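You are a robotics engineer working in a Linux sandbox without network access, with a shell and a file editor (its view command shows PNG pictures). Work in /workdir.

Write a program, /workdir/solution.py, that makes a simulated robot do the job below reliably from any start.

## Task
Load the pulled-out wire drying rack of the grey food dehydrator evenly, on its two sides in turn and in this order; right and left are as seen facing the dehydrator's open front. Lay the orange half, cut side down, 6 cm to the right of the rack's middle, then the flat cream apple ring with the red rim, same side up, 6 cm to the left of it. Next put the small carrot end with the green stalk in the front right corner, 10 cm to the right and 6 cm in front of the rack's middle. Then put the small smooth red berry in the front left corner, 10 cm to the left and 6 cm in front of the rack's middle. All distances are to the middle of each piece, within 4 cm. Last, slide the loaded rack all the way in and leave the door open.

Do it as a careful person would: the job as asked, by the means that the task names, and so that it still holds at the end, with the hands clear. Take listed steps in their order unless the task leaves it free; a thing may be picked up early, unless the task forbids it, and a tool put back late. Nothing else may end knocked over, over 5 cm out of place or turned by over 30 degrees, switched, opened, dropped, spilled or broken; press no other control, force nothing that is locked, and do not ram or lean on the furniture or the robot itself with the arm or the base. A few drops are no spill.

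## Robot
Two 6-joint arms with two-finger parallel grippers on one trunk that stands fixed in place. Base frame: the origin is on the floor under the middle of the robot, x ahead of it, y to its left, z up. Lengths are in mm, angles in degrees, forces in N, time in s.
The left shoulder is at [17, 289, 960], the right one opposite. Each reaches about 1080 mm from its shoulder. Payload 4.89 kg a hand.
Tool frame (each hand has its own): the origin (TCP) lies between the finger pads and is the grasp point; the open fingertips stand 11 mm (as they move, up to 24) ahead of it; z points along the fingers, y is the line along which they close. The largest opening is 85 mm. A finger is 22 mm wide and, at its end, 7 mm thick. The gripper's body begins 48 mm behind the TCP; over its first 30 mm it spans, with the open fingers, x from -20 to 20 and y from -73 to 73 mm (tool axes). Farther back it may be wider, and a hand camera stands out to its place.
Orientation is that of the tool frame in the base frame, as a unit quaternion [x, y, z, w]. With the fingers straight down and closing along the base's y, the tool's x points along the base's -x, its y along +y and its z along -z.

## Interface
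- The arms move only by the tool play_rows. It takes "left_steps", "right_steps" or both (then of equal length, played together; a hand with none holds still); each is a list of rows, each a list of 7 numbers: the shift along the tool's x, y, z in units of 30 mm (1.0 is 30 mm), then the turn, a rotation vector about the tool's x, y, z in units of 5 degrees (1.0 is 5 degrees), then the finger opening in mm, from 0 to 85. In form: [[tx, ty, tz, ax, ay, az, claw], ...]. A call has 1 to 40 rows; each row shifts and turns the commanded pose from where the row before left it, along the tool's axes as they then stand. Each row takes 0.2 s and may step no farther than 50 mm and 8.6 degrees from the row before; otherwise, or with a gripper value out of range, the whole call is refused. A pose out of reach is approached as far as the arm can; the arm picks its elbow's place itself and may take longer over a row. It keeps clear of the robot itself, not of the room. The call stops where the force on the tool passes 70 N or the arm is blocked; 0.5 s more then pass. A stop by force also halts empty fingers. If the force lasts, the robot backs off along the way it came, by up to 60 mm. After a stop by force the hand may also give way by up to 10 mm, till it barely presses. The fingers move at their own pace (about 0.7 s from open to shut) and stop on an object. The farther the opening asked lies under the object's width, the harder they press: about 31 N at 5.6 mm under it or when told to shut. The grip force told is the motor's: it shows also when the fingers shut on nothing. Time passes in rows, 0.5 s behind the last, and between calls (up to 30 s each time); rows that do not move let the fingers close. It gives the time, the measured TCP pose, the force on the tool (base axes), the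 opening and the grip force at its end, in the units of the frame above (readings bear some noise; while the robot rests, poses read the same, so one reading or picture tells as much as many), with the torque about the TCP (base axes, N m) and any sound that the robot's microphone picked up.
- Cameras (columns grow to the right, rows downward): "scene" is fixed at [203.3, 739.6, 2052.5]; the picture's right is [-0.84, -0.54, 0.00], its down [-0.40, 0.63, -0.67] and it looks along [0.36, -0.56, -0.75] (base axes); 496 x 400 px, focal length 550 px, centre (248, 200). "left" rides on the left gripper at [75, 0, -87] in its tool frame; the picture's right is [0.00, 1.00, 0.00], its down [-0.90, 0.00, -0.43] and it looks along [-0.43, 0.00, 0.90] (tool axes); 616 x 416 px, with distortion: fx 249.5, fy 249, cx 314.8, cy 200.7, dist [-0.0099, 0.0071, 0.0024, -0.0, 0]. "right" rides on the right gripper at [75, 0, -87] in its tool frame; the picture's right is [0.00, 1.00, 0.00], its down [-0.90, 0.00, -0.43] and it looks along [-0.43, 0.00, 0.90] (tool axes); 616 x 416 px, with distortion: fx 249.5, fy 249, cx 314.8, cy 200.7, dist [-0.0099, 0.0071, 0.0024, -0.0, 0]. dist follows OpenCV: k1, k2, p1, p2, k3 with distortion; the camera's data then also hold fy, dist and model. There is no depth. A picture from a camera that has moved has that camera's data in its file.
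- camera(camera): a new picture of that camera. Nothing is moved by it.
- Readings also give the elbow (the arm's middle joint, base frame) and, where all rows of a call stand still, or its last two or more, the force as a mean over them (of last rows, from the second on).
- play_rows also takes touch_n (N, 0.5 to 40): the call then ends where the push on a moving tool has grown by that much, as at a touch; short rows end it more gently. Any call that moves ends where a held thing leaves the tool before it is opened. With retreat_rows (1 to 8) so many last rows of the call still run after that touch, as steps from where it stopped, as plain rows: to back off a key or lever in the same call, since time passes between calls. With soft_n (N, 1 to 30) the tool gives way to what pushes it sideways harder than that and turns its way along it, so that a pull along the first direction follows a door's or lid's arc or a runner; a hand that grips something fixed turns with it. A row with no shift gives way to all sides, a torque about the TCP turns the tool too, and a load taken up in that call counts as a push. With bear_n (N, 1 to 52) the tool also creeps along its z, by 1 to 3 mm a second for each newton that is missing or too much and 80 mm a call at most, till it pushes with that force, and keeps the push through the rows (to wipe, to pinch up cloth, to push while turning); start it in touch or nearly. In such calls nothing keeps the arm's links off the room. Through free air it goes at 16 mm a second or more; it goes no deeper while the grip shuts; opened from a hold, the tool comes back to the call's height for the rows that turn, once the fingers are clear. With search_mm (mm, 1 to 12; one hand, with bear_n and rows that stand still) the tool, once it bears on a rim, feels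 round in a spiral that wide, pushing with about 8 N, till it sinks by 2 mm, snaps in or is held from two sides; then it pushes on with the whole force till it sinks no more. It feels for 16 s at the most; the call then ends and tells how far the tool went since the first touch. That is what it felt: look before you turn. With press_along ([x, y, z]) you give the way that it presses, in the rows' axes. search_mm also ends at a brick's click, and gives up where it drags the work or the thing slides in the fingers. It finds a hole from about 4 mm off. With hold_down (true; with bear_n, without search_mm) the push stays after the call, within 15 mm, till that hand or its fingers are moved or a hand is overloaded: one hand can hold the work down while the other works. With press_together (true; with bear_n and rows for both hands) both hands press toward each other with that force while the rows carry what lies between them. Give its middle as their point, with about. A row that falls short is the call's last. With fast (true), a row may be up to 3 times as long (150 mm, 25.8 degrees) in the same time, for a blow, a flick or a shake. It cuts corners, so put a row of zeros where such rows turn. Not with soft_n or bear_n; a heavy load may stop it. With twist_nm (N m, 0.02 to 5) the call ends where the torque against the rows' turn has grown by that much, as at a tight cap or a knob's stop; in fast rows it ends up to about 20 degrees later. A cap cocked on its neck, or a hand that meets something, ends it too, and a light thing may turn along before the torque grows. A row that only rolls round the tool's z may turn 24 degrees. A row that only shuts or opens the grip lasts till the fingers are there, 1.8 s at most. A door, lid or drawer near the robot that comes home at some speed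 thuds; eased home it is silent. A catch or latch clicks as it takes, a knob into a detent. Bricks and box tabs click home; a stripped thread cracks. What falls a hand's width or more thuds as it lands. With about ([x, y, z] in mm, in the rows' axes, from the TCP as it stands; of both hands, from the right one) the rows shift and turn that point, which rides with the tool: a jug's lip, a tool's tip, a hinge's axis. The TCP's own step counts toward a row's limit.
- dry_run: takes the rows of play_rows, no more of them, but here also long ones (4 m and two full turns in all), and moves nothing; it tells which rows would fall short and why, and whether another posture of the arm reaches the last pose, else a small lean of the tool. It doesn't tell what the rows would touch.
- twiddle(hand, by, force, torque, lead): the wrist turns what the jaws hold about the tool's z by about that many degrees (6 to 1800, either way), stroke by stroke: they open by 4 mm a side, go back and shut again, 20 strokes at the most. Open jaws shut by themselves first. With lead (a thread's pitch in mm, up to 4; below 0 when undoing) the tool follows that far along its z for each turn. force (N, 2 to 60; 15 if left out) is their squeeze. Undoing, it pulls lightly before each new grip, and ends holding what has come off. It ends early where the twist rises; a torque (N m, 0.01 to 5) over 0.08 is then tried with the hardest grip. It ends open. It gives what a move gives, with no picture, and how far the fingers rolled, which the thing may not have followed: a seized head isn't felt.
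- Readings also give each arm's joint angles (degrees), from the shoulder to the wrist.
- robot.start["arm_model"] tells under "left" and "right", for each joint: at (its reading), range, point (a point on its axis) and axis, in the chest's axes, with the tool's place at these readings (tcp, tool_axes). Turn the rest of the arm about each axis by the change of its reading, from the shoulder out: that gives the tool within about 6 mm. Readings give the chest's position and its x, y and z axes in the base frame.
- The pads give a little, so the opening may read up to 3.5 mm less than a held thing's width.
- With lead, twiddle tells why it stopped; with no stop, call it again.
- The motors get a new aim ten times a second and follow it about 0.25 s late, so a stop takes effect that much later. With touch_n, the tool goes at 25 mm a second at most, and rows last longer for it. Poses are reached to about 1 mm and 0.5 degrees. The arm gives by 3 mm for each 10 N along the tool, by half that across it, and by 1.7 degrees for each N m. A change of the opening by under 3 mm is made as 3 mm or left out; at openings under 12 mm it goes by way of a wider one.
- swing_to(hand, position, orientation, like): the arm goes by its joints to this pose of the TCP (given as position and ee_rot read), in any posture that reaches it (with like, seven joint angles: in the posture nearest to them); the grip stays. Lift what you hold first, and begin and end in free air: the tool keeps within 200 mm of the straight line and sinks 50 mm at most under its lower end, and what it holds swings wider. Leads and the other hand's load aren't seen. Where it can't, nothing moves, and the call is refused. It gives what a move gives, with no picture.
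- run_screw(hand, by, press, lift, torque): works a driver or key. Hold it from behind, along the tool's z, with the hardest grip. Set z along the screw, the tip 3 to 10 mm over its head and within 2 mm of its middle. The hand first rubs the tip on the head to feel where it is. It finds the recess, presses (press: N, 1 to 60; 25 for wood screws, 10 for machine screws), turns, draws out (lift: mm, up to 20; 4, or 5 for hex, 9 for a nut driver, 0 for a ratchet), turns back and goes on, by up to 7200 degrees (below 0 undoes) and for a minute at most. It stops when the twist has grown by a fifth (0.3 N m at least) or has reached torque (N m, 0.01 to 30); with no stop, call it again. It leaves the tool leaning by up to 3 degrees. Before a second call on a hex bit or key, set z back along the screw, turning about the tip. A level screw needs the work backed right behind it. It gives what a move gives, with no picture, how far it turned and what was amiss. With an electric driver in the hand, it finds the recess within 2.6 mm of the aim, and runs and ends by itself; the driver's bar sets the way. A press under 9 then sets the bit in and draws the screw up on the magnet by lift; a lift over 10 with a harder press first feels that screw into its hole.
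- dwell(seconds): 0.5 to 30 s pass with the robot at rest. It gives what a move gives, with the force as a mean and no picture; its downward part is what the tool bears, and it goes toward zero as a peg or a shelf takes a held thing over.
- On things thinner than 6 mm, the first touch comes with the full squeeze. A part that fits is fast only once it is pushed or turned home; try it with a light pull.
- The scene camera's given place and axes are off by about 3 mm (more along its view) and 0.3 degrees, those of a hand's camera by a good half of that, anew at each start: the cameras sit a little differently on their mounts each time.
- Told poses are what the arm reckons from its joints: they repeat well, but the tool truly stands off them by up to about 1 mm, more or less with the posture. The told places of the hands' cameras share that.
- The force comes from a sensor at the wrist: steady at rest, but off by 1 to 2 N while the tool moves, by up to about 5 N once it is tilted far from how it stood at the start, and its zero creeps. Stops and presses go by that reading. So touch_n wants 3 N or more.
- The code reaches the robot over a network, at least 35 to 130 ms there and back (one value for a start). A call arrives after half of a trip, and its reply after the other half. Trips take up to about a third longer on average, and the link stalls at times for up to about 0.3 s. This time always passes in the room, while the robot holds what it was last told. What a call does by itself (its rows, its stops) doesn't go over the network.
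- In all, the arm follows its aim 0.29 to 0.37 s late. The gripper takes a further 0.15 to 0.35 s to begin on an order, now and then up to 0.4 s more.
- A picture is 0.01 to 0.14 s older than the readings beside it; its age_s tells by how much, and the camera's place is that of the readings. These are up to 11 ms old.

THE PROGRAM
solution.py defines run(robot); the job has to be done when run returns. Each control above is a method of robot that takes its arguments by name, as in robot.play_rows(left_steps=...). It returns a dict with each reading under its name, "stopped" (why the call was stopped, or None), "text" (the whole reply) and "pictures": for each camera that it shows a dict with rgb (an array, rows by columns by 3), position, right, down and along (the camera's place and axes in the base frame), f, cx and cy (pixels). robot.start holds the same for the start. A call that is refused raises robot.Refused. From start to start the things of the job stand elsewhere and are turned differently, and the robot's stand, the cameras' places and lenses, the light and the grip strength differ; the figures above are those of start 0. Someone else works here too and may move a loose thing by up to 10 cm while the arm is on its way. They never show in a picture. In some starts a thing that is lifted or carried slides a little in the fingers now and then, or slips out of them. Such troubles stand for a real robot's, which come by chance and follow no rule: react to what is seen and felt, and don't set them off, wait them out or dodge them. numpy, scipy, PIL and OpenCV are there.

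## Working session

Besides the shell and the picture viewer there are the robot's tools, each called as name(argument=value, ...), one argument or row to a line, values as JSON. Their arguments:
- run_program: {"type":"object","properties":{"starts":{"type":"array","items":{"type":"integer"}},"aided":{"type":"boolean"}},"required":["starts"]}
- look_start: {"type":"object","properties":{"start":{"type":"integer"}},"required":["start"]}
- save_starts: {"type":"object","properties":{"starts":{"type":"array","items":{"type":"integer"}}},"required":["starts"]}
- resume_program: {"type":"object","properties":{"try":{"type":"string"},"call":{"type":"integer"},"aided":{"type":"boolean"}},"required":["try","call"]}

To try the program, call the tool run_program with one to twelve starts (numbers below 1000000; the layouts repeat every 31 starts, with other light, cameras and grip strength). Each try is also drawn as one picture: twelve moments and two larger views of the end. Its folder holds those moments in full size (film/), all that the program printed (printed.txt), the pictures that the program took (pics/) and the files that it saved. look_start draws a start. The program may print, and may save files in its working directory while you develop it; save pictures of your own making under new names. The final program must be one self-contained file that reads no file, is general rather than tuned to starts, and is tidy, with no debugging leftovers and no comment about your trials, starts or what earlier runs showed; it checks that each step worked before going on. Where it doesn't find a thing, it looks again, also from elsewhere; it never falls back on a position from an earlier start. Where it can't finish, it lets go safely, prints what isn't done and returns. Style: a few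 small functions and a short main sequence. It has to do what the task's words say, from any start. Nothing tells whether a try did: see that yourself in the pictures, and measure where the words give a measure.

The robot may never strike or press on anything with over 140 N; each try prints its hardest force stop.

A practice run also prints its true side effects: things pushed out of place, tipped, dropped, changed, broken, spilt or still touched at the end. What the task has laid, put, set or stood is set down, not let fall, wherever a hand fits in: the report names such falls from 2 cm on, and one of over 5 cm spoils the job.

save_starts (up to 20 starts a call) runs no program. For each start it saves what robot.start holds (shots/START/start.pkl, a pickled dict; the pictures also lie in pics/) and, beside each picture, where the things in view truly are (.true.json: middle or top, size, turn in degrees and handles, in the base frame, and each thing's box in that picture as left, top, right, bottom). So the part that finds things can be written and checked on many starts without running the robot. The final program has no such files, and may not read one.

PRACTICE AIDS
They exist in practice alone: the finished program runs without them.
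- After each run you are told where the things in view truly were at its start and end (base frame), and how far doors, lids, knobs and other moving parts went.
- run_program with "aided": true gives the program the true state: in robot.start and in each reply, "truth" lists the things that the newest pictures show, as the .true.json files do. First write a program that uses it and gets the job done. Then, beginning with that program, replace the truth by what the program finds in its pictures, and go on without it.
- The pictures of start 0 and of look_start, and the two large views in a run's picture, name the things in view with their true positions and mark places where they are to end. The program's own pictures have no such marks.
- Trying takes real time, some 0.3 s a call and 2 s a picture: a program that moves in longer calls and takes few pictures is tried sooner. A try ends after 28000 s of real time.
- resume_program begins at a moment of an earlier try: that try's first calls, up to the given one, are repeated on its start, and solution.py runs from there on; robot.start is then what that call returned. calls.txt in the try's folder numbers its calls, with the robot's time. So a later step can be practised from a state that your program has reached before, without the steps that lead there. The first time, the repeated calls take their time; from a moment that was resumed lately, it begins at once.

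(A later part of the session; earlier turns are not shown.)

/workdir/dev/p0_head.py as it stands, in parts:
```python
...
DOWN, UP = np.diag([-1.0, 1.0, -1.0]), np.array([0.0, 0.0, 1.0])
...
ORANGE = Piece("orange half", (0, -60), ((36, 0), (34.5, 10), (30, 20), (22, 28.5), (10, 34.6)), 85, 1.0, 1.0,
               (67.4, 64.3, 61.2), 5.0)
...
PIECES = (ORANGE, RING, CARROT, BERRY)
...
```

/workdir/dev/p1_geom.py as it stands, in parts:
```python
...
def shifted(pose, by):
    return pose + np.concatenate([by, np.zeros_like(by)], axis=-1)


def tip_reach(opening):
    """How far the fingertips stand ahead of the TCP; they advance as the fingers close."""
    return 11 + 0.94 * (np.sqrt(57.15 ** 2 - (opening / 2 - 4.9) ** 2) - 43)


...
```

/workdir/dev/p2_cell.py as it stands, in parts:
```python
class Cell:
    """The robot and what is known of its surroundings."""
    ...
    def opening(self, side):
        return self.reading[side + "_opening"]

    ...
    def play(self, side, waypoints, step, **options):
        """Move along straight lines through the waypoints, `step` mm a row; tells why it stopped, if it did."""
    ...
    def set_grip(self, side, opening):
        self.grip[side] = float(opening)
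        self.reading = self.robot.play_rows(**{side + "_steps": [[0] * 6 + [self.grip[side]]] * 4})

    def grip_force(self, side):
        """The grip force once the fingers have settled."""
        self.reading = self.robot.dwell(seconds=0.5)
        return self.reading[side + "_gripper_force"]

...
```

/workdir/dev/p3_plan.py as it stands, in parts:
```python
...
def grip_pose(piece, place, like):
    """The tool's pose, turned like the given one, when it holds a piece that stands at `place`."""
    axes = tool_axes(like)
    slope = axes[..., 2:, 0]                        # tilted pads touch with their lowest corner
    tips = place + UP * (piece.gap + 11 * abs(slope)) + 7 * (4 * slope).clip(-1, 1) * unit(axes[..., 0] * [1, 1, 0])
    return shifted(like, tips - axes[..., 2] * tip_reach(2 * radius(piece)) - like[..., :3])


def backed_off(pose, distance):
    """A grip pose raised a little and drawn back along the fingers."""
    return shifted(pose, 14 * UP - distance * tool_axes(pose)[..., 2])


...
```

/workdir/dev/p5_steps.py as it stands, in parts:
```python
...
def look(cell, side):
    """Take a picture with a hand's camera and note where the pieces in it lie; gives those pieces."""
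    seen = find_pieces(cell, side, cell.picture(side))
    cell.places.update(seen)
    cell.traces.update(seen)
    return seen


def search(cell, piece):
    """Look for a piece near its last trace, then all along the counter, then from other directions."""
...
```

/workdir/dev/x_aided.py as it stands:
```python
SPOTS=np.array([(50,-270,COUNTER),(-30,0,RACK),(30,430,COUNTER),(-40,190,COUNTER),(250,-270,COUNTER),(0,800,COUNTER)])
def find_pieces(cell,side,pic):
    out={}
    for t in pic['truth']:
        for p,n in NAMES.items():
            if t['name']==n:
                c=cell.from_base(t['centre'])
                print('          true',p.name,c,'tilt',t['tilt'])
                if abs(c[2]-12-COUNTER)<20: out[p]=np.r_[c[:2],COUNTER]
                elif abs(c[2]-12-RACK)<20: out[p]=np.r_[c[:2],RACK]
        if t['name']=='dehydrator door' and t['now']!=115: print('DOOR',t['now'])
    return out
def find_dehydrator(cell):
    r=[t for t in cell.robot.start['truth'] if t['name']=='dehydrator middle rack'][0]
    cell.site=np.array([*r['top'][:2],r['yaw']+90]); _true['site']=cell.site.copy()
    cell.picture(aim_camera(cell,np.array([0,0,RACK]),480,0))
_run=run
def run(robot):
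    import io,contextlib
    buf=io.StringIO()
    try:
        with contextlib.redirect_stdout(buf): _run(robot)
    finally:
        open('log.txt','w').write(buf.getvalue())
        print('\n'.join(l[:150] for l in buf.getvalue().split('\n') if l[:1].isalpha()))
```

run_program(
  starts=[18,29,11,17,21,12],
  aided=true,
)

```text
start 18: the program ran to its end; ended at 247 s after 121 calls; force stops 0; side effects: carrot end on the floor; picture: runs/025_start18/film.png
truly, at the start (base frame, mm): orange half middle [1027.0, -200.0, 932.0], turned -90.0 degrees; dehydrator middle rack top [800.0, 60.0, 1026.0], turned -90.0 degrees; apple ring middle [977.0, 440.0, 917.0], turned -90.0 degrees; carrot end middle [798.0, -230.0, 924.0], turned -39.0 degrees; frozen strawberry middle [765.0, 418.0, 927.0], turned 143.0 degrees; dehydrator middle tray middle [818.0, 60.0, 1024.0], slid to 170.0 (shut 0.0, open 170.0); dehydrator door middle [702.0, 283.0, 1041.0], turned to 115.0 degrees (shut 0.0, open 115.0)
truly, at the end (base frame, mm): orange half middle [789.0, 0.0, 1044.0], turned -107.0 degrees; dehydrator middle rack top [800.0, 60.0, 1026.0], turned -90.0 degrees; apple ring middle [800.0, 120.0, 1029.0], turned -52.0 degrees; carrot end middle [425.0, -501.0, 14.0], turned -159.0 degrees; frozen strawberry middle [765.0, 418.0, 927.0], turned 143.0 degrees; dehydrator middle tray middle [818.0, 60.0, 1024.0], slid to 170.0 (shut 0.0, open 170.0); pitcher of waffle batter middle [933.0, 909.0, 974.0], turned -110.0 degrees
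truly, parts that move: dehydrator middle tray slides from 0 (shut) to 170 (open) mm: 170 at the start, 170 to 170 on the way, 170 at the end; dehydrator door turns from 0 (shut) to 115 (open) degrees: 115 at the start, 115 to 115 on the way, 115 at the end; dehydrator dial turns from 0 (shut) to 180 (open) degrees: 0 at the start, 0 to 0 on the way, 0 at the end; dehydrator top tray slides from 0 (shut) to 170 (open) mm: 0 at the start, 0 to 0 on the way, 0 at the end; dehydrator bottom tray slides from 0 (shut) to 170 (open) mm: 0 at the start, 0 to 0 on the way, 0 at the end; pot cabinet drawer slides from 0 (shut) to 384 (open) mm: 0 at the start, 0 to 0 on the way, 0 at the end; dehydrator fan turns from 0 (shut) to 360 (open) degrees: -0 at the start, -0 to -0 on the way, -0 at the end; egg cooker lid turns from 0 (shut) to 100 (open) degrees: -0 at the start, -0 to -0 on the way, -0 at the end
Trying the orange half again: the right arm did not get there: stopped in row 10 (right hand): the held thing left the tool; the commanded pose is now
Trying the carrot end again: the carrot end is not where it was
Not done: the carrot end was not found

start 29: the program ran to its end; ended at 335 s after 166 calls; force stops 0; side effects: none; picture: runs/025_start29/film.png
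truly, at the start (base frame, mm): orange half middle [903.0, -100.0, 932.0], turned -90.0 degrees; dehydrator middle rack top [700.0, 160.0, 1026.0], turned -90.0 degrees; apple ring middle [706.0, 547.0, 917.0], turned -104.0 degrees; carrot end middle [727.0, -178.0, 924.0], turned 54.0 degrees; frozen strawberry middle [671.0, 771.0, 927.0], turned -97.0 degrees; dehydrator middle tray middle [718.0, 160.0, 1024.0], slid to 170.0 (shut 0.0, open 170.0); dehydrator door middle [602.0, 383.0, 1041.0], turned to 115.0 degrees (shut 0.0, open 115.0); dehydrator dial middle [742.0, 50.0, 1196.0], turned to 0.0 degrees (shut 0.0, open 180.0)
truly, at the end (base frame, mm): orange half middle [858.0, 100.0, 1044.0], turned -72.0 degrees; apple ring middle [857.0, 220.0, 1029.0], turned -125.0 degrees; carrot end middle [810.0, 60.0, 1036.0], turned 125.0 degrees; frozen strawberry middle [809.0, 258.0, 1039.0], turned -167.0 degrees; dehydrator middle tray middle [888.0, 160.0, 1024.0], slid to 0.0 (shut 0.0, open 170.0); dehydrator door middle [602.0, 383.0, 1041.0], turned to 115.0 degrees (shut 0.0, open 115.0); dehydrator dial middle [742.0, 50.0, 1196.0], turned to 0.0 degrees (shut 0.0, open 180.0); dehydrator top tray middle [888.0, 160.0, 1094.0], slid to 0.0 (shut 0.0, open 170.0); dehydrator bottom tray middle [888.0, 160.0, 954.0], slid to 0.0 (shut 0.0, open 170.0); pot cabinet drawer middle [764.0, 80.0, 785.0], slid to 0.0 (shut 0.0, open 384.0); food dehydrator middle [906.0, 160.0, 1071.0], turned -90.0 degrees
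truly, parts that move: dehydrator middle tray slides from 0 (shut) to 170 (open) mm: 170 at the start, -0 to 170 on the way, 0 at the end; dehydrator door turns from 0 (shut) to 115 (open) degrees: 115 at the start, 115 to 115 on the way, 115 at the end; dehydrator dial turns from 0 (shut) to 180 (open) degrees: 0 at the start, 0 to 0 on the way, 0 at the end; dehydrator top tray slides from 0 (shut) to 170 (open) mm: 0 at the start, 0 to 0 on the way, 0 at the end; dehydrator bottom tray slides from 0 (shut) to 170 (open) mm: 0 at the start, 0 to 0 on the way, 0 at the end; pot cabinet drawer slides from 0 (shut) to 384 (open) mm: 0 at the start, 0 to 0 on the way, 0 at the end; dehydrator fan turns from 0 (shut) to 360 (open) degrees: 0 at the start, 0 to 0 on the way, 0 at the end; egg cooker button slides from 0 (shut) to 3 (open) mm: -0 at the start, -0 to -0 on the way, -0 at the end
Trying the orange half again: the right arm did not get there: stopped in row 8 (right hand): the held thing left the tool; the commanded pose is now 
Trying the apple ring again: the left arm did not get there: stopped in row 7 (left hand): the held thing left the tool; the commanded pose is now the
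travelled 164.07396463614515

start 11: the program ran to its end; ended at 268 s after 118 calls; force stops 0; side effects: none; picture: runs/025_start11/film.png
truly, at the start (base frame, mm): dehydrator middle rack top [800.0, 60.0, 1026.0], turned -90.0 degrees; apple ring middle [778.0, 514.0, 917.0], turned -168.0 degrees; carrot end middle [817.0, -269.0, 924.0], turned -15.0 degrees; frozen strawberry middle [781.0, 318.0, 927.0], turned -111.0 degrees; dehydrator middle tray middle [818.0, 60.0, 1024.0], slid to 170.0 (shut 0.0, open 170.0); dehydrator door middle [702.0, 283.0, 1041.0], turned to 115.0 degrees (shut 0.0, open 115.0)
truly, at the end (base frame, mm): orange half middle [960.0, 1.0, 1044.0], turned -110.0 degrees; apple ring middle [958.0, 119.0, 1029.0], turned -173.0 degrees; carrot end middle [910.0, -39.0, 1036.0], turned 55.0 degrees; frozen strawberry middle [910.0, 161.0, 1039.0], turned -27.0 degrees; dehydrator middle tray middle [988.0, 60.0, 1024.0], slid to 0.0 (shut 0.0, open 170.0); dehydrator door middle [702.0, 283.0, 1041.0], turned to 115.0 degrees (shut 0.0, open 115.0); dehydrator dial middle [842.0, -50.0, 1196.0], turned to 0.0 degrees (shut 0.0, open 180.0); dehydrator top tray middle [988.0, 60.0, 1094.0], slid to 0.0 (shut 0.0, open 170.0); dehydrator bottom tray middle [988.0, 60.0, 954.0], slid to 0.0 (shut 0.0, open 170.0); pot cabinet drawer middle [864.0, -20.0, 785.0], slid to 0.0 (shut 0.0, open 384.0); food dehydrator middle [1006.0, 60.0, 1071.0], turned -90.0 degrees
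truly, parts that move: dehydrator middle tray slides from 0 (shut) to 170 (open) mm: 170 at the start, -0 to 170 on the way, 0 at the end; dehydrator door turns from 0 (shut) to 115 (open) degrees: 115 at the start, 115 to 115 on the way, 115 at the end; dehydrator dial turns from 0 (shut) to 180 (open) degrees: 0 at the start, 0 to 0 on the way, 0 at the end; dehydrator top tray slides from 0 (shut) to 170 (open) mm: 0 at the start, 0 to 0 on the way, 0 at the end; dehydrator bottom tray slides from 0 (shut) to 170 (open) mm: 0 at the start, 0 to 0 on the way, 0 at the end; pot cabinet drawer slides from 0 (shut) to 384 (open) mm: 0 at the start, 0 to 0 on the way, 0 at the end; dehydrator fan turns from 0 (shut) to 360 (open) degrees: 0 at the start, 0 to 0 on the way, 0 at the end; egg cooker button slides from 0 (shut) to 3 (open) mm: -0 at the start, -0 to -0 on the way, -0 at the end
travelled 163.97396463614513

start 17: the program ran to its end; ended at 286 s after 129 calls; force stops 0; side effects: none; picture: runs/025_start17/film.png
truly, at the start (base frame, mm): dehydrator middle rack top [700.0, 60.0, 1026.0], turned -90.0 degrees; apple ring middle [873.0, 440.0, 917.0], turned -90.0 degrees; carrot end middle [738.0, -260.0, 924.0], turned -28.0 degrees; frozen strawberry middle [568.0, 555.0, 927.0], turned 165.0 degrees; dehydrator middle tray middle [718.0, 60.0, 1024.0], slid to 170.0 (shut 0.0, open 170.0); dehydrator door middle [602.0, 283.0, 1041.0], turned to 115.0 degrees (shut 0.0, open 115.0)
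truly, at the end (base frame, mm): orange half middle [858.0, 0.0, 1044.0], turned -110.0 degrees; dehydrator middle rack top [870.0, 60.0, 1026.0], turned -90.0 degrees; apple ring middle [870.0, 121.0, 1029.0], turned -51.0 degrees; carrot end middle [810.0, -42.0, 1036.0], turned 42.0 degrees; frozen strawberry middle [810.0, 161.0, 1039.0], turned 85.0 degrees; dehydrator middle tray middle [888.0, 60.0, 1024.0], slid to 0.0 (shut 0.0, open 170.0); dehydrator door middle [602.0, 283.0, 1041.0], turned to 115.0 degrees (shut 0.0, open 115.0); dehydrator dial middle [742.0, -50.0, 1196.0], turned to 0.0 degrees (shut 0.0, open 180.0); dehydrator top tray middle [888.0, 60.0, 1094.0], slid to 0.0 (shut 0.0, open 170.0); dehydrator bottom tray middle [888.0, 60.0, 954.0], slid to 0.0 (shut 0.0, open 170.0); pot cabinet drawer middle [764.0, -20.0, 785.0], slid to 0.0 (shut 0.0, open 384.0); food dehydrator middle [906.0, 60.0, 1071.0], turned -90.0 degrees
truly, parts that move: dehydrator middle tray slides from 0 (shut) to 170 (open) mm: 170 at the start, -0 to 170 on the way, 0 at the end; dehydrator door turns from 0 (shut) to 115 (open) degrees: 115 at the start, 115 to 115 on the way, 115 at the end; dehydrator dial turns from 0 (shut) to 180 (open) degrees: 0 at the start, 0 to 0 on the way, 0 at the end; dehydrator top tray slides from 0 (shut) to 170 (open) mm: 0 at the start, 0 to 0 on the way, 0 at the end; dehydrator bottom tray slides from 0 (shut) to 170 (open) mm: 0 at the start, 0 to 0 on the way, 0 at the end; pot cabinet drawer slides from 0 (shut) to 384 (open) mm: 0 at the start, 0 to 0 on the way, 0 at the end; dehydrator fan turns from 0 (shut) to 360 (open) degrees: 0 at the start, 0 to 0 on the way, 0 at the end; egg cooker lid turns from 0 (shut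) to 100 (open) degrees: -0 at the start, -0 to -0 on the way, -0 at the end
travelled 163.27396463614508

start 21: the program ran to its end; ended at 259 s after 127 calls; force stops 0; side effects: none; picture: runs/025_start21/film.png
truly, at the start (base frame, mm): orange half middle [200.0, -722.0, 932.0], turned 138.0 degrees; dehydrator middle rack top [502.0, -559.0, 1026.0], turned -135.0 degrees; apple ring middle [715.0, -234.0, 917.0], turned 36.0 degrees; carrot end middle [282.0, -757.0, 924.0], turned -154.0 degrees; frozen strawberry middle [827.0, -225.0, 927.0], turned 105.0 degrees; dehydrator middle tray middle [515.0, -571.0, 1024.0], slid to 170.0 (shut 0.0, open 170.0); dehydrator dial middle [454.0, -666.0, 1196.0], turned to 0.0 degrees (shut 0.0, open 180.0); upper pantry left door middle [115.0, -1043.0, 1597.0], turned to 0.0 degrees (shut 0.0, open 92.0); dehydrator door middle [591.0, -332.0, 1041.0], turned to 115.0 degrees (shut 0.0, open 115.0)
truly, at the end (base frame, mm): orange half middle [572.0, -713.0, 1044.0], turned 108.0 degrees; dehydrator middle rack top [622.0, -679.0, 1026.0], turned -135.0 degrees; apple ring middle [657.0, -629.0, 1029.0], turned 56.0 degrees; carrot end middle [509.0, -707.0, 1036.0], turned -81.0 degrees; frozen strawberry middle [650.0, -566.0, 1039.0], turned 100.0 degrees; dehydrator middle tray middle [635.0, -691.0, 1024.0], slid to 0.0 (shut 0.0, open 170.0); dehydrator door middle [591.0, -332.0, 1041.0], turned to 115.0 degrees (shut 0.0, open 115.0); dehydrator dial middle [454.0, -666.0, 1196.0], turned to 0.0 degrees (shut 0.0, open 180.0); dehydrator top tray middle [635.0, -691.0, 1094.0], slid to 0.0 (shut 0.0, open 170.0); dehydrator bottom tray middle [635.0, -691.0, 954.0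], slid to 0.0 (shut 0.0, open 170.0); pot cabinet drawer middle [491.0, -660.0, 785.0], slid to 0.0 (shut 0.0, open 384.0); food dehydrator middle [648.0, -704.0, 1071.0], turned -135.0 degrees
truly, parts that move: dehydrator middle tray slides from 0 (shut) to 170 (open) mm: 170 at the start, -0 to 170 on the way, 0 at the end; dehydrator dial turns from 0 (shut) to 180 (open) degrees: 0 at the start, 0 to 0 on the way, 0 at the end; upper pantry left door turns from 0 (shut) to 92 (open) degrees: 0 at the start, 0 to 0 on the way, 0 at the end; dehydrator door turns from 0 (shut) to 115 (open) degrees: 115 at the start, 115 to 115 on the way, 115 at the end; dehydrator top tray slides from 0 (shut) to 170 (open) mm: 0 at the start, 0 to 0 on the way, 0 at the end; pot cabinet drawer slides from 0 (shut) to 384 (open) mm: 0 at the start, 0 to 0 on the way, 0 at the end; dehydrator bottom tray slides from 0 (shut) to 170 (open) mm: 0 at the start, 0 to 0 on the way, 0 at the end; dehydrator fan turns from 0 (shut) to 360 (open) degrees: -0 at the start, -0 to -0 on the way, 0 at the end
travelled 164.19915217645593

start 12: the program ran to its end; ended at 304 s after 137 calls; force stops 0; side effects: none; picture: runs/025_start12/film.png
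truly, at the start (base frame, mm): orange half middle [1054.0, -150.0, 932.0], turned -90.0 degrees; dehydrator middle rack top [850.0, 110.0, 1026.0], turned -90.0 degrees; apple ring middle [1004.0, 490.0, 917.0], turned -90.0 degrees; carrot end middle [776.0, -195.0, 924.0], turned 132.0 degrees; frozen strawberry middle [861.0, 416.0, 927.0], turned -66.0 degrees; dehydrator middle tray middle [868.0, 110.0, 1024.0], slid to 170.0 (shut 0.0, open 170.0); dehydrator door middle [752.0, 333.0, 1041.0], turned to 115.0 degrees (shut 0.0, open 115.0)
truly, at the end (base frame, mm): orange half middle [1009.0, 50.0, 1044.0], turned -115.0 degrees; apple ring middle [1008.0, 170.0, 1029.0], turned -105.0 degrees; carrot end middle [961.0, 10.0, 1036.0], turned -162.0 degrees; frozen strawberry middle [960.0, 210.0, 1039.0], turned -130.0 degrees; dehydrator middle tray middle [1038.0, 110.0, 1024.0], slid to 0.0 (shut 0.0, open 170.0); dehydrator door middle [752.0, 333.0, 1041.0], turned to 115.0 degrees (shut 0.0, open 115.0); dehydrator dial middle [892.0, 0.0, 1196.0], turned to 0.0 degrees (shut 0.0, open 180.0); dehydrator top tray middle [1038.0, 110.0, 1094.0], slid to 0.0 (shut 0.0, open 170.0); dehydrator bottom tray middle [1038.0, 110.0, 954.0], slid to 0.0 (shut 0.0, open 170.0); pot cabinet drawer middle [914.0, 30.0, 785.0], slid to 0.0 (shut 0.0, open 384.0); food dehydrator middle [1056.0, 110.0, 1071.0], turned -90.0 degrees
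truly, parts that move: dehydrator middle tray slides from 0 (shut) to 170 (open) mm: 170 at the start, -0 to 170 on the way, 0 at the end; dehydrator door turns from 0 (shut) to 115 (open) degrees: 115 at the start, 115 to 115 on the way, 115 at the end; dehydrator dial turns from 0 (shut) to 180 (open) degrees: 0 at the start, 0 to 0 on the way, 0 at the end; dehydrator top tray slides from 0 (shut) to 170 (open) mm: 0 at the start, 0 to 0 on the way, 0 at the end; dehydrator bottom tray slides from 0 (shut) to 170 (open) mm: 0 at the start, 0 to 0 on the way, 0 at the end; pot cabinet drawer slides from 0 (shut) to 384 (open) mm: 0 at the start, 0 to 0 on the way, 0 at the end; dehydrator fan turns from 0 (shut) to 360 (open) degrees: 0 at the start, 0 to 0 on the way, 0 at the end; egg cooker lid turns from 0 (shut) to 100 (open) degrees: -0 at the start, -0 to -0 on the way, -0 at the end
Trying the apple ring again: the apple ring is not where it was
travelled 163.77396463614508
```

```bash
cd /workdir && sed -n 20,75p runs/025_start18/log.txt | grep -v -E 'true (berry|apple)' | cut -c1-170; grep -n 'true carrot' runs/025_start18/log.txt; echo; grep -B8 -A14 'Trying' runs/025_start29/log.txt | grep -v -E 'true (berry|carrot)'| cut -c1-170
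```

```text
          true orange half [ 227. -260.  932.] tilt 0
          true carrot end [  -2. -290.  924.] tilt 0
  29.7 cpu   2 play reach_fo/move r [ 220.9 -262.2  946.9 -160.3   -0.3  -54.9] F [-0.6, 1.9, 0.9] grip 85.0 85.3 0.1 
  31.4 cpu   2 play reach_fo/move r [ 222.8 -262.2  933.3 -159.7    0.1  -54.6] F [-0.7, 2.2, 1.5] grip 85.0 85.3 0.1 
  33.7 cpu   2 play take/reach_ r [ 221.5 -261.8  929.3 -159.9    0.   -55.3] F [0.2, 3.1, 2.5] grip 85.0 85.3 0.1 stopped in row 8 (right hand): TOUCH
  34.7 cpu   2 play reach_fo/move r [ 222.2 -262.   932.9 -160.4    0.5  -54.9] F [-0.3, 2.6, 1.2] grip 85.0 85.3 0.1 
  36.6 cpu   2 set_ load/take r [ 222.  -262.1  933.3 -160.3    0.   -54.6] F [-0.7, 2.4, 1.9] grip 67.4 69.1 4.5 
  37.7 cpu   2 grip load/take r [ 222.  -262.1  933.3 -160.3    0.   -54.6] F [-0.4, 2.6, 1.8] grip 67.4 69.1 4.8 
  39.6 cpu   2 set_ load/take r [ 222.  -262.1  933.4 -160.3    0.1  -54.6] F [-0.3, 3.1, 1.1] grip 64.3 68.0 9.3 
  40.8 cpu   2 grip load/take r [ 222.  -262.1  933.4 -160.3    0.1  -54.6] F [-0.3, 2.9, 1.1] grip 64.3 68.0 9.6 
  42.1 cpu   2 play take/move r [ 221.2 -261.8  956.9 -159.9    0.1  -55.3] F [-0.3, 2.8, -0.6] grip 64.3 68.0 9.8 
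  45.2 cpu   2 play put/travel r [ -13.4 -255.2 1044.5 -132.2   -0.1  -49.8] F [-0.7, 1.3, 0.8] grip 64.3 64.1 0.0 stopped in row 10 (right hand): the held thing left the
Trying the orange half again: the right arm did not get there: stopped in row 10 (right hand): the held thing left the tool; the commanded pose is now the measured one
  46.3 cpu   2 grip holds/<genex r [ -13.5 -255.2 1044.5 -132.2   -0.1  -49.8] F [-0.8, 1.0, 1.2] grip 64.3 64.1 0.1  heard: thud, thud
  47.4 cpu   2 grip holds/<genex r [ -13.5 -255.2 1044.5 -132.2   -0.1  -49.8] F [-0.7, 1.2, 1.1] grip 64.3 64.1 0.1 
  49.5 cpu   3 set_ load/withdr r [ -13.5 -255.2 1044.5 -132.2   -0.1  -49.8] F [-0.9, 1.3, 1.3] grip 85.0 85.0 0.1 
  50.9 cpu   3 play load/withdr r [ -13.3 -255.3 1058.4 -132.2   -0.1  -49.8] F [-0.9, 1.1, 0.4] grip 85.0 85.0 0.1 
  57.2 cpu   3 play aim_came/travel r [-100.1 -270.2 1257.6    0.1   -0.1   10.2] F [-0.1, 1.4, -0.7] grip 85.0 85.0 0.0 
       picture 5 right look/search/load/run
          true orange half [  26. -254.  932.] tilt 0
          true carrot end [-375. -561.   14.] tilt 91
  59.8 cpu   3 set_ take/reach_ r [-100.2 -270.1 1257.8   -0.    -0.1   10.2] F [-0.4, 1.1, -0.3] grip 85.0 85.0 0.1 
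  62.6 cpu   4 play reach_fo/travel r [  -3.8 -288.5 1026.    50.     0.1   30. ] F [-0.9, 1.3, 1.2] grip 85.0 85.0 0.0 
       picture 6 right look/reach_for/take/load
          true orange half [  26. -254.  932.] tilt 0
          true carrot end [-375. -561.   14.] tilt 91
  65.8 cpu   4 play reach_fo/move r [  13.8 -268.   978.7   49.9    0.1   30. ] F [-0.7, 0.5, 0.7] grip 85.0 85.0 0.1 
       picture 7 right look/reach_for/take/load
          true orange half [  26. -254.  932.] tilt 0
          true carrot end [-375. -561.   14.] tilt 91
  68.2 cpu   4 play reach_fo/move r [  25.3 -254.6  948.2   50.4    0.1   30. ] F [-1.1, 0.6, 2.0] grip 85.0 85.0 0.1 
  70.0 cpu   4 play reach_fo/move r [  25.4 -254.7  933.9   49.9    0.1   30. ] F [-1.0, 0.5, 1.3] grip 85.0 85.0 0.0 
  72.3 cpu   4 play take/reach_ r [  25.6 -254.6  929.1   49.8   -0.    30. ] F [-0.7, 0.4, 1.9] grip 85.0 85.3 0.3 stopped in row 9 (right hand): TOUCH
  73.3 cpu   4 play reach_fo/move r [  25.6 -254.8  934.    49.9    0.1   30. ] F [-0.8, 0.5, 0.6] grip 85.0 85.0 0.0 
  75.2 cpu   4 set_ load/take r [  25.6 -254.8  934.2   49.9    0.1   30. ] F [-0.7, 0.7, 1.1] grip 67.4 68.8 2.1 
  76.3 cpu   4 grip load/take r [  25.5 -254.8  934.2   49.9    0.1   30. ] F [-0.9, 0.5, 1.0] grip 67.4 68.8 2.5 
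  78.0 cpu   4 set_ load/take r [  25.5 -254.8  934.4   49.8   -0.    30. ] F [-0.6, 0.6, 0.7] grip 64.3 67.3 8.5 
  79.1 cpu   4 grip load/take r [  25.5 -254.8  934.4   49.8   -0.    30. ] F [-0.7, 0.8, 0.9] grip 64.3 67.3 8.2 
  80.5 cpu   4 play take/move r [  25.4 -254.7  958.5   50.2    0.1   30. ] F [-0.4, 0.7, -0.2] grip 64.3 67.3 8.8 
  85.3 cpu   4 play put/travel r [ -12.3  -59.6 1072.9   19.9    0.    30.1] F [-1.6, 1.2, 0.3] grip 64.3 67.3 8.5 
  86.8 cpu   4 play load/put r [ -12.8  -60.5 1056.7   20.    -0.2   29.9] F [-0.4, 2.2, 0.3] grip 64.3 67.3 8.5 
  89.4 cpu   4 play load/put r [ -12.5  -60.5 1046.5   20.    -0.1   30. ] F [-0.1, 1.8, 1.8] grip 64.3 67.3 8.3 stopped in row 10 (right hand): TOUCH
  90.5 cpu   4 grip holds/<genex r [ -12.5  -60.5 1046.5   20.    -0.1   30. ] F [0.1, 1.9, 1.3] grip 64.3 67.3 8.8 
  91.6 cpu   4 grip holds/<genex r [ -12.5  -60.5 1046.5   20.    -0.1   30. ] F [0.2, 1.6, 1.3] grip 64.3 67.3 8.5 
  93.8 cpu   4 set_ load/put r [ -12.5  -60.6 1046.5   20.    -0.1   30. ] F [0.2, 1.8, 1.2] grip 85.0 85.0 0.0 
  96.5 cpu   4 play put/move r [ -55.7  -75.6 1137.6   20.    -0.1   30. ] F [-0.3, 1.3, 0.7] grip 85.0 85.0 0.0 
       picture 8 right look/put/load/run
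          true orange half [ -11.  -60. 1044.] tilt 0
9:          true carrot end [  -2. -290.  924.] tilt 0
16:          true carrot end [  -2. -290.  924.] tilt 0
22:          true carrot end [  -2. -290.  924.] tilt 0
43:          true carrot end [-375. -561.   14.] tilt 91
50:          true carrot end [-375. -561.   14.] tilt 91
56:          true carrot end [-375. -561.   14.] tilt 91
77:          true carrot end [-375. -561.   14.] tilt 91
85:          true carrot end [-375. -561.   14.] tilt 91
91:          true carrot end [-375. -561.   14.] tilt 91
114:          true carrot end [-375. -561.   14.] tilt 91
122:          true carrot end [-375. -561.   14.] tilt 91
131:          true carrot end [-375. -561.   14.] tilt 91
137:          true carrot end [-375. -561.   14.] tilt 91
144:          true carrot end [-375. -561.   14.] tilt 91
150:          true carrot end [-375. -561.   14.] tilt 91
156:          true carrot end [-375. -561.   14.] tilt 91
162:          true carrot end [-375. -561.   14.] tilt 91
169:          true carrot end [-375. -561.   14.] tilt 91
175:          true carrot end [-375. -561.   14.] tilt 91
181:          true carrot end [-375. -561.   14.] tilt 91
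188:          true carrot end [-375. -561.   14.] tilt 91
194:          true carrot end [-375. -561.   14.] tilt 91
200:          true carrot end [-375. -561.   14.] tilt 91
207:          true carrot end [-375. -561.   14.] tilt 91
213:          true carrot end [-375. -561.   14.] tilt 91
220:          true carrot end [-375. -561.   14.] tilt 91
226:          true carrot end [-375. -561.   14.] tilt 91
232:          true carrot end [-375. -561.   14.] tilt 91
238:          true carrot end [-375. -561.   14.] tilt 91

  33.4 cpu   2 play take/reach_ r [ 197.2 -260.1  928.8  174.7   -0.   -54.9] F [-1.8, 0.6, -1.5] grip 85.0 85.1 0.2 stopped in row 9 (right hand): TOUCH
  34.4 cpu   2 play reach_fo/move r [ 197.4 -259.1  932.5  175.2    0.1  -54.9] F [-2.5, 0.6, -3.0] grip 85.0 85.1 0.0 
  36.8 cpu   2 set_ load/take r [ 197.2 -259.2  932.9  175.2   -0.   -54.9] F [-2.6, 0.4, -1.7] grip 67.4 68.4 3.1 
  37.9 cpu   2 grip load/take r [ 197.2 -259.2  932.9  175.2   -0.   -54.9] F [-2.5, 0.7, -1.5] grip 67.4 68.4 3.2 
  39.9 cpu   2 set_ load/take r [ 197.3 -259.2  933.   175.2   -0.   -55. ] F [-3.1, 0.8, -0.4] grip 64.3 66.8 8.3 
  41.1 cpu   2 grip load/take r [ 197.4 -259.2  933.   175.2   -0.   -55. ] F [-2.8, 0.7, 0.0] grip 64.3 66.8 8.0 
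  42.5 cpu   2 play take/move r [ 197.2 -260.4  956.7  174.7    0.1  -55. ] F [-2.2, 0.5, -4.0] grip 64.3 66.8 7.3 
  45.1 cpu   2 play put/travel r [  41.2 -277.  1029.7  161.5    0.1  -45.6] F [-1.7, 0.3, -2.2] grip 64.3 63.5 0.0 stopped in row 8 (right hand): the held thing left the
Trying the orange half again: the right arm did not get there: stopped in row 8 (right hand): the held thing left the tool; the commanded pose is now the measured one
  46.2 cpu   2 grip holds/<genex r [  41.4 -276.8 1029.8  161.4    0.   -45.6] F [-1.4, 0.0, -2.0] grip 64.3 63.5 0.1 
  47.3 cpu   3 grip holds/<genex r [  41.4 -276.8 1029.8  161.4    0.   -45.6] F [-1.9, 0.1, -1.8] grip 64.3 63.5 0.1 
  49.3 cpu   3 set_ load/withdr r [  41.4 -276.8 1029.8  161.4    0.   -45.6] F [-1.3, -0.1, -1.8] grip 85.0 85.1 0.0 
  50.7 cpu   3 play load/withdr r [  41.4 -277.1 1043.9  161.4    0.   -45.6] F [-1.7, -0.1, -1.9] grip 85.0 85.1 0.0 
  57.7 cpu   3 play aim_came/travel r [-100.5 -270.1 1258.    -0.1    0.    10. ] F [-0.6, -0.3, -0.9] grip 85.0 85.1 0.1 
       picture 5 right look/search/load/run
          true orange half [ 104. -302.  932.] tilt 0
          true apple ring [  6. 387. 917.] tilt 0
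  60.3 cpu   3 set_ take/reach_ r [-100.5 -269.8 1257.    -0.    -0.1   10. ] F [-0.9, 0.2, -0.7] grip 85.0 85.1 0.0 
  62.9 cpu   3 play reach_fo/travel r [  58.3 -293.9 1025.9  -10.    -0.    30.1] F [-1.0, 0.1, -1.7] grip 85.0 85.1 0.2 
       picture 6 right look/reach_for/take/load
          true orange half [ 104. -302.  932.] tilt 0
--
 123.4 cpu   5 set_ load/take l [  8.2 385.2 934.3 -19.8  -0.   15.2] F [-0.9, 0.4, -0.6] grip 67.4 67.7 0.7 
 124.5 cpu   5 grip load/take l [  8.2 385.2 934.3 -19.8  -0.   15.2] F [-0.9, 0.5, -0.5] grip 67.4 67.7 0.3 
 126.5 cpu   5 set_ load/take l [  7.8 385.3 934.5 -19.7  -0.1  15.1] F [-1.2, 0.6, -0.1] grip 64.3 66.4 5.1 stopped in row 4 (left hand): the held thing left the tool; t
 127.6 cpu   5 grip load/take l [  7.8 385.2 934.7 -19.7  -0.1  15.1] F [-1.1, 0.4, -0.2] grip 64.3 66.1 3.9 
 129.4 cpu   5 set_ load/take l [  7.8 385.5 935.1 -19.7  -0.1  15.1] F [-0.7, 0.3, 2.0] grip 61.2 64.4 10.7 
 130.6 cpu   5 grip load/take l [  7.8 385.5 935.1 -19.7  -0.1  15.1] F [-0.9, 0.1, 2.1] grip 61.2 64.4 10.5 
 132.0 cpu   5 play take/move l [  8.7 385.7 959.1 -19.7  -0.1  15.1] F [-0.9, 0.3, -1.2] grip 61.2 64.4 10.7 
 134.5 cpu   6 play put/travel l [  17.7  354.3 1126.3  -34.7    0.3   11. ] F [-0.9, -0.3, -1.1] grip 61.2 59.9 0.1 stopped in row 7 (left hand): the held thing left the
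Trying the apple ring again: the left arm did not get there: stopped in row 7 (left hand): the held thing left the tool; the commanded pose is now the measured one
 135.7 cpu   6 grip holds/<genex l [  17.5  354.3 1126.7  -34.7    0.2   11. ] F [-1.1, -0.2, -0.5] grip 61.2 59.9 0.0 
 136.8 cpu   6 grip holds/<genex l [  17.5  354.3 1126.7  -34.7    0.2   11. ] F [-1.1, -0.5, -0.6] grip 61.2 59.9 0.1 
 139.0 cpu   6 set_ load/withdr l [  17.5  354.3 1126.7  -34.7    0.2   11. ] F [-0.9, -0.5, -0.6] grip 85.0 84.8 0.0 
 140.3 cpu   6 play load/withdr l [  17.5  354.1 1140.7  -34.7    0.2   11. ] F [-1.2, -0.3, -0.7] grip 85.0 84.8 0.2 
 142.3 cpu   6 play aim_came/travel l [-120.8  429.7 1257.5    0.2    0.1   10.3] F [-0.7, -0.3, -1.0] grip 85.0 84.8 0.1 
       picture 11 left look/search/load/run
          true orange half [ -12.  -60. 1044.] tilt 0
          true apple ring [ 36. 380. 917.] tilt 0
 145.2 cpu   7 set_ take/reach_ l [-120.1  429.8 1257.8    0.     0.2   10. ] F [-0.8, -0.1, -0.4] grip 85.0 84.8 0.0 
 147.6 cpu   7 play reach_fo/travel l [  15.9  383.1 1034.7   -9.7   -0.2   14.9] F [-1.1, 0.3, -0.3] grip 85.0 84.8 0.0 
       picture 12 left look/reach_for/take/load
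          true orange half [ -12.  -60. 1044.] tilt 0
```

```bash
cd /workdir/dev && cat > x_exp.py <<'E'
def run(robot):
    cell=Cell(robot); find_dehydrator(cell); search(cell,ORANGE); side=cell.busy
    for tilt,yaw in ((0,0),(30,0),(0,15)):
        look(cell,side)
        pose=grip_pose(ORANGE,cell.places[ORANGE],np.array([0,0,0,yaw,0,tilt],float))
        cell.set_grip(side,85)
        cell.play(side,[backed_off(pose,60),backed_off(pose,0)],15)
        cell.play(side,[shifted(pose,-12*UP)],1,touch_n=4); z0=cell.pose(side)[2]
        rise=(tip_reach(68)-tip_reach(85))*np.cos(np.radians(tilt))
        out=[]
        for h in (-2,-1,0,1,2,4,7,10):
            pose[2]=z0+rise+h; cell.play(side,[pose],3)
            cell.set_grip(side,73); f=0; o=70.5
            while f<2.5 and o>55:
                o-=3.1; cell.set_grip(side,o); f=cell.grip_force(side)
            out.append(f"h{h} z{cell.pose(side)[2]-z0-rise:.1f} {cell.opening(side)}@{f} Fz{cell.reading[side+'_wrist_force'][2]}")
            cell.set_grip(side,77)
        print('Tilt',tilt,yaw,'touch',round(z0,1),' | '.join(out))
        cell.set_grip(side,85); cell.play(side,[backed_off(pose,60)],15)
E
sed '/^_run=run/,$d' x_aided.py | grep -v "print('          true'" > x_aided0.py; cat > x_min.py <<'E'
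import pickle
NAMES=dict(zip(PIECES,['orange half','apple ring','carrot end','frozen strawberry'])); _true={}
def _picture(self,camera):
    r=self.robot.camera(camera=camera); p=r['pictures'][camera]; p['truth']=r.get('truth'); return p
Cell.picture=_picture
E
cat p0_head.py p1_geom.py p2_cell.py p3_plan.py p5_steps.py x_min.py x_aided0.py x_exp.py > ../solution.py
```

```text
(no output)
```

run_program(
  starts=[24],
  aided=true,
)

```text
start 24: the program ran to its end; ended at 285 s after 173 calls; force stops 0; side effects: none; picture: runs/026_start24/film.png
truly, at the start (base frame, mm): orange half middle [625.0, -285.0, 932.0], turned 3.0 degrees; dehydrator middle rack top [700.0, -40.0, 1026.0], turned -90.0 degrees; apple ring middle [714.0, 480.0, 917.0], turned -81.0 degrees; carrot end middle [662.0, -364.0, 924.0], turned -45.0 degrees; frozen strawberry middle [664.0, 248.0, 927.0], turned -95.0 degrees; dehydrator middle tray middle [718.0, -40.0, 1024.0], slid to 170.0 (shut 0.0, open 170.0); dehydrator dial middle [742.0, -150.0, 1196.0], turned to 0.0 degrees (shut 0.0, open 180.0); dehydrator door middle [602.0, 183.0, 1041.0], turned to 115.0 degrees (shut 0.0, open 115.0); dehydrator top tray middle [888.0, -40.0, 1094.0], slid to 0.0 (shut 0.0, open 170.0); food dehydrator middle [906.0, -40.0, 1071.0], turned -90.0 degrees
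truly, at the end (base frame, mm): orange half middle [629.0, -286.0, 932.0], turned 6.0 degrees; dehydrator middle rack top [700.0, -40.0, 1026.0], turned -90.0 degrees; apple ring middle [714.0, 480.0, 917.0], turned -81.0 degrees; carrot end middle [662.0, -364.0, 924.0], turned -45.0 degrees; frozen strawberry middle [664.0, 248.0, 927.0], turned -95.0 degrees; dehydrator middle tray middle [718.0, -40.0, 1024.0], slid to 170.0 (shut 0.0, open 170.0); dehydrator dial middle [742.0, -150.0, 1196.0], turned to 0.0 degrees (shut 0.0, open 180.0); pot cabinet drawer middle [764.0, -120.0, 785.0], slid to 0.0 (shut 0.0, open 384.0); dehydrator bottom tray middle [888.0, -40.0, 954.0], slid to 0.0 (shut 0.0, open 170.0); dehydrator top tray middle [888.0, -40.0, 1094.0], slid to 0.0 (shut 0.0, open 170.0); food dehydrator middle [906.0, -40.0, 1071.0], turned -90.0 degrees
truly, parts that move: dehydrator middle tray slides from 0 (shut) to 170 (open) mm: 170 at the start, 170 to 170 on the way, 170 at the end; dehydrator dial turns from 0 (shut) to 180 (open) degrees: 0 at the start, 0 to 0 on the way, 0 at the end; dehydrator door turns from 0 (shut) to 115 (open) degrees: 115 at the start, 115 to 115 on the way, 115 at the end; dehydrator top tray slides from 0 (shut) to 170 (open) mm: 0 at the start, 0 to 0 on the way, 0 at the end; pot cabinet drawer slides from 0 (shut) to 384 (open) mm: 0 at the start, 0 to 0 on the way, 0 at the end; dehydrator bottom tray slides from 0 (shut) to 170 (open) mm: 0 at the start, 0 to 0 on the way, 0 at the end
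Tilt 0 0 touch 924.6 h-2 z0.0 68.8@10.9 Fz4.9 | h-1 z0.3 68.0@8.3 Fz9.5 | h0 z-0.1 68.8@5.2 Fz9.5 | h1 z0.4 67.2@14.5 Fz8.3 | h2 z0.7 66.4@31.6 Fz4.2 | h4 z1.8 68.0@2.6 Fz0.2 | h7 z6.6 65.2@5.4 Fz0.1 | h10 z10.3 63.2@6.4 Fz-0.1
Tilt 30 0 touch 928.5 h-2 z0.4 67.7@16.7 Fz7.2 | h-1 z0.7 66.8@10.3 Fz8.4 | h0 z0.3 68.4@2.7 Fz0.5 | h1 z0.5 68.0@3.2 Fz1.1 | h2 z2.0 66.4@5.9 Fz0.1 | h4 z4.3 65.2@5.1 Fz0.1 | h7 z7.5 63.2@7.6 Fz0.4 | h10 z10.3 62.0@6.2 Fz0.7
Tilt 0 15 touch 924.4 h-2 z1.2 65.6@29.3 Fz5.2 | h-1 z0.3 67.7@17.9 Fz10.4 | h0 z1.1 65.2@27.8 Fz11.4 | h1 z0.4 67.7@8.5 Fz8.3 | h2 z0.7 67.2@9.8 Fz9.7 | h4 z1.7 66.0@9.4 Fz0.9 | h7 z7.3 63.2@9.2 Fz0.1 | h10 z9.6 62.8@6.5 Fz0.5
```

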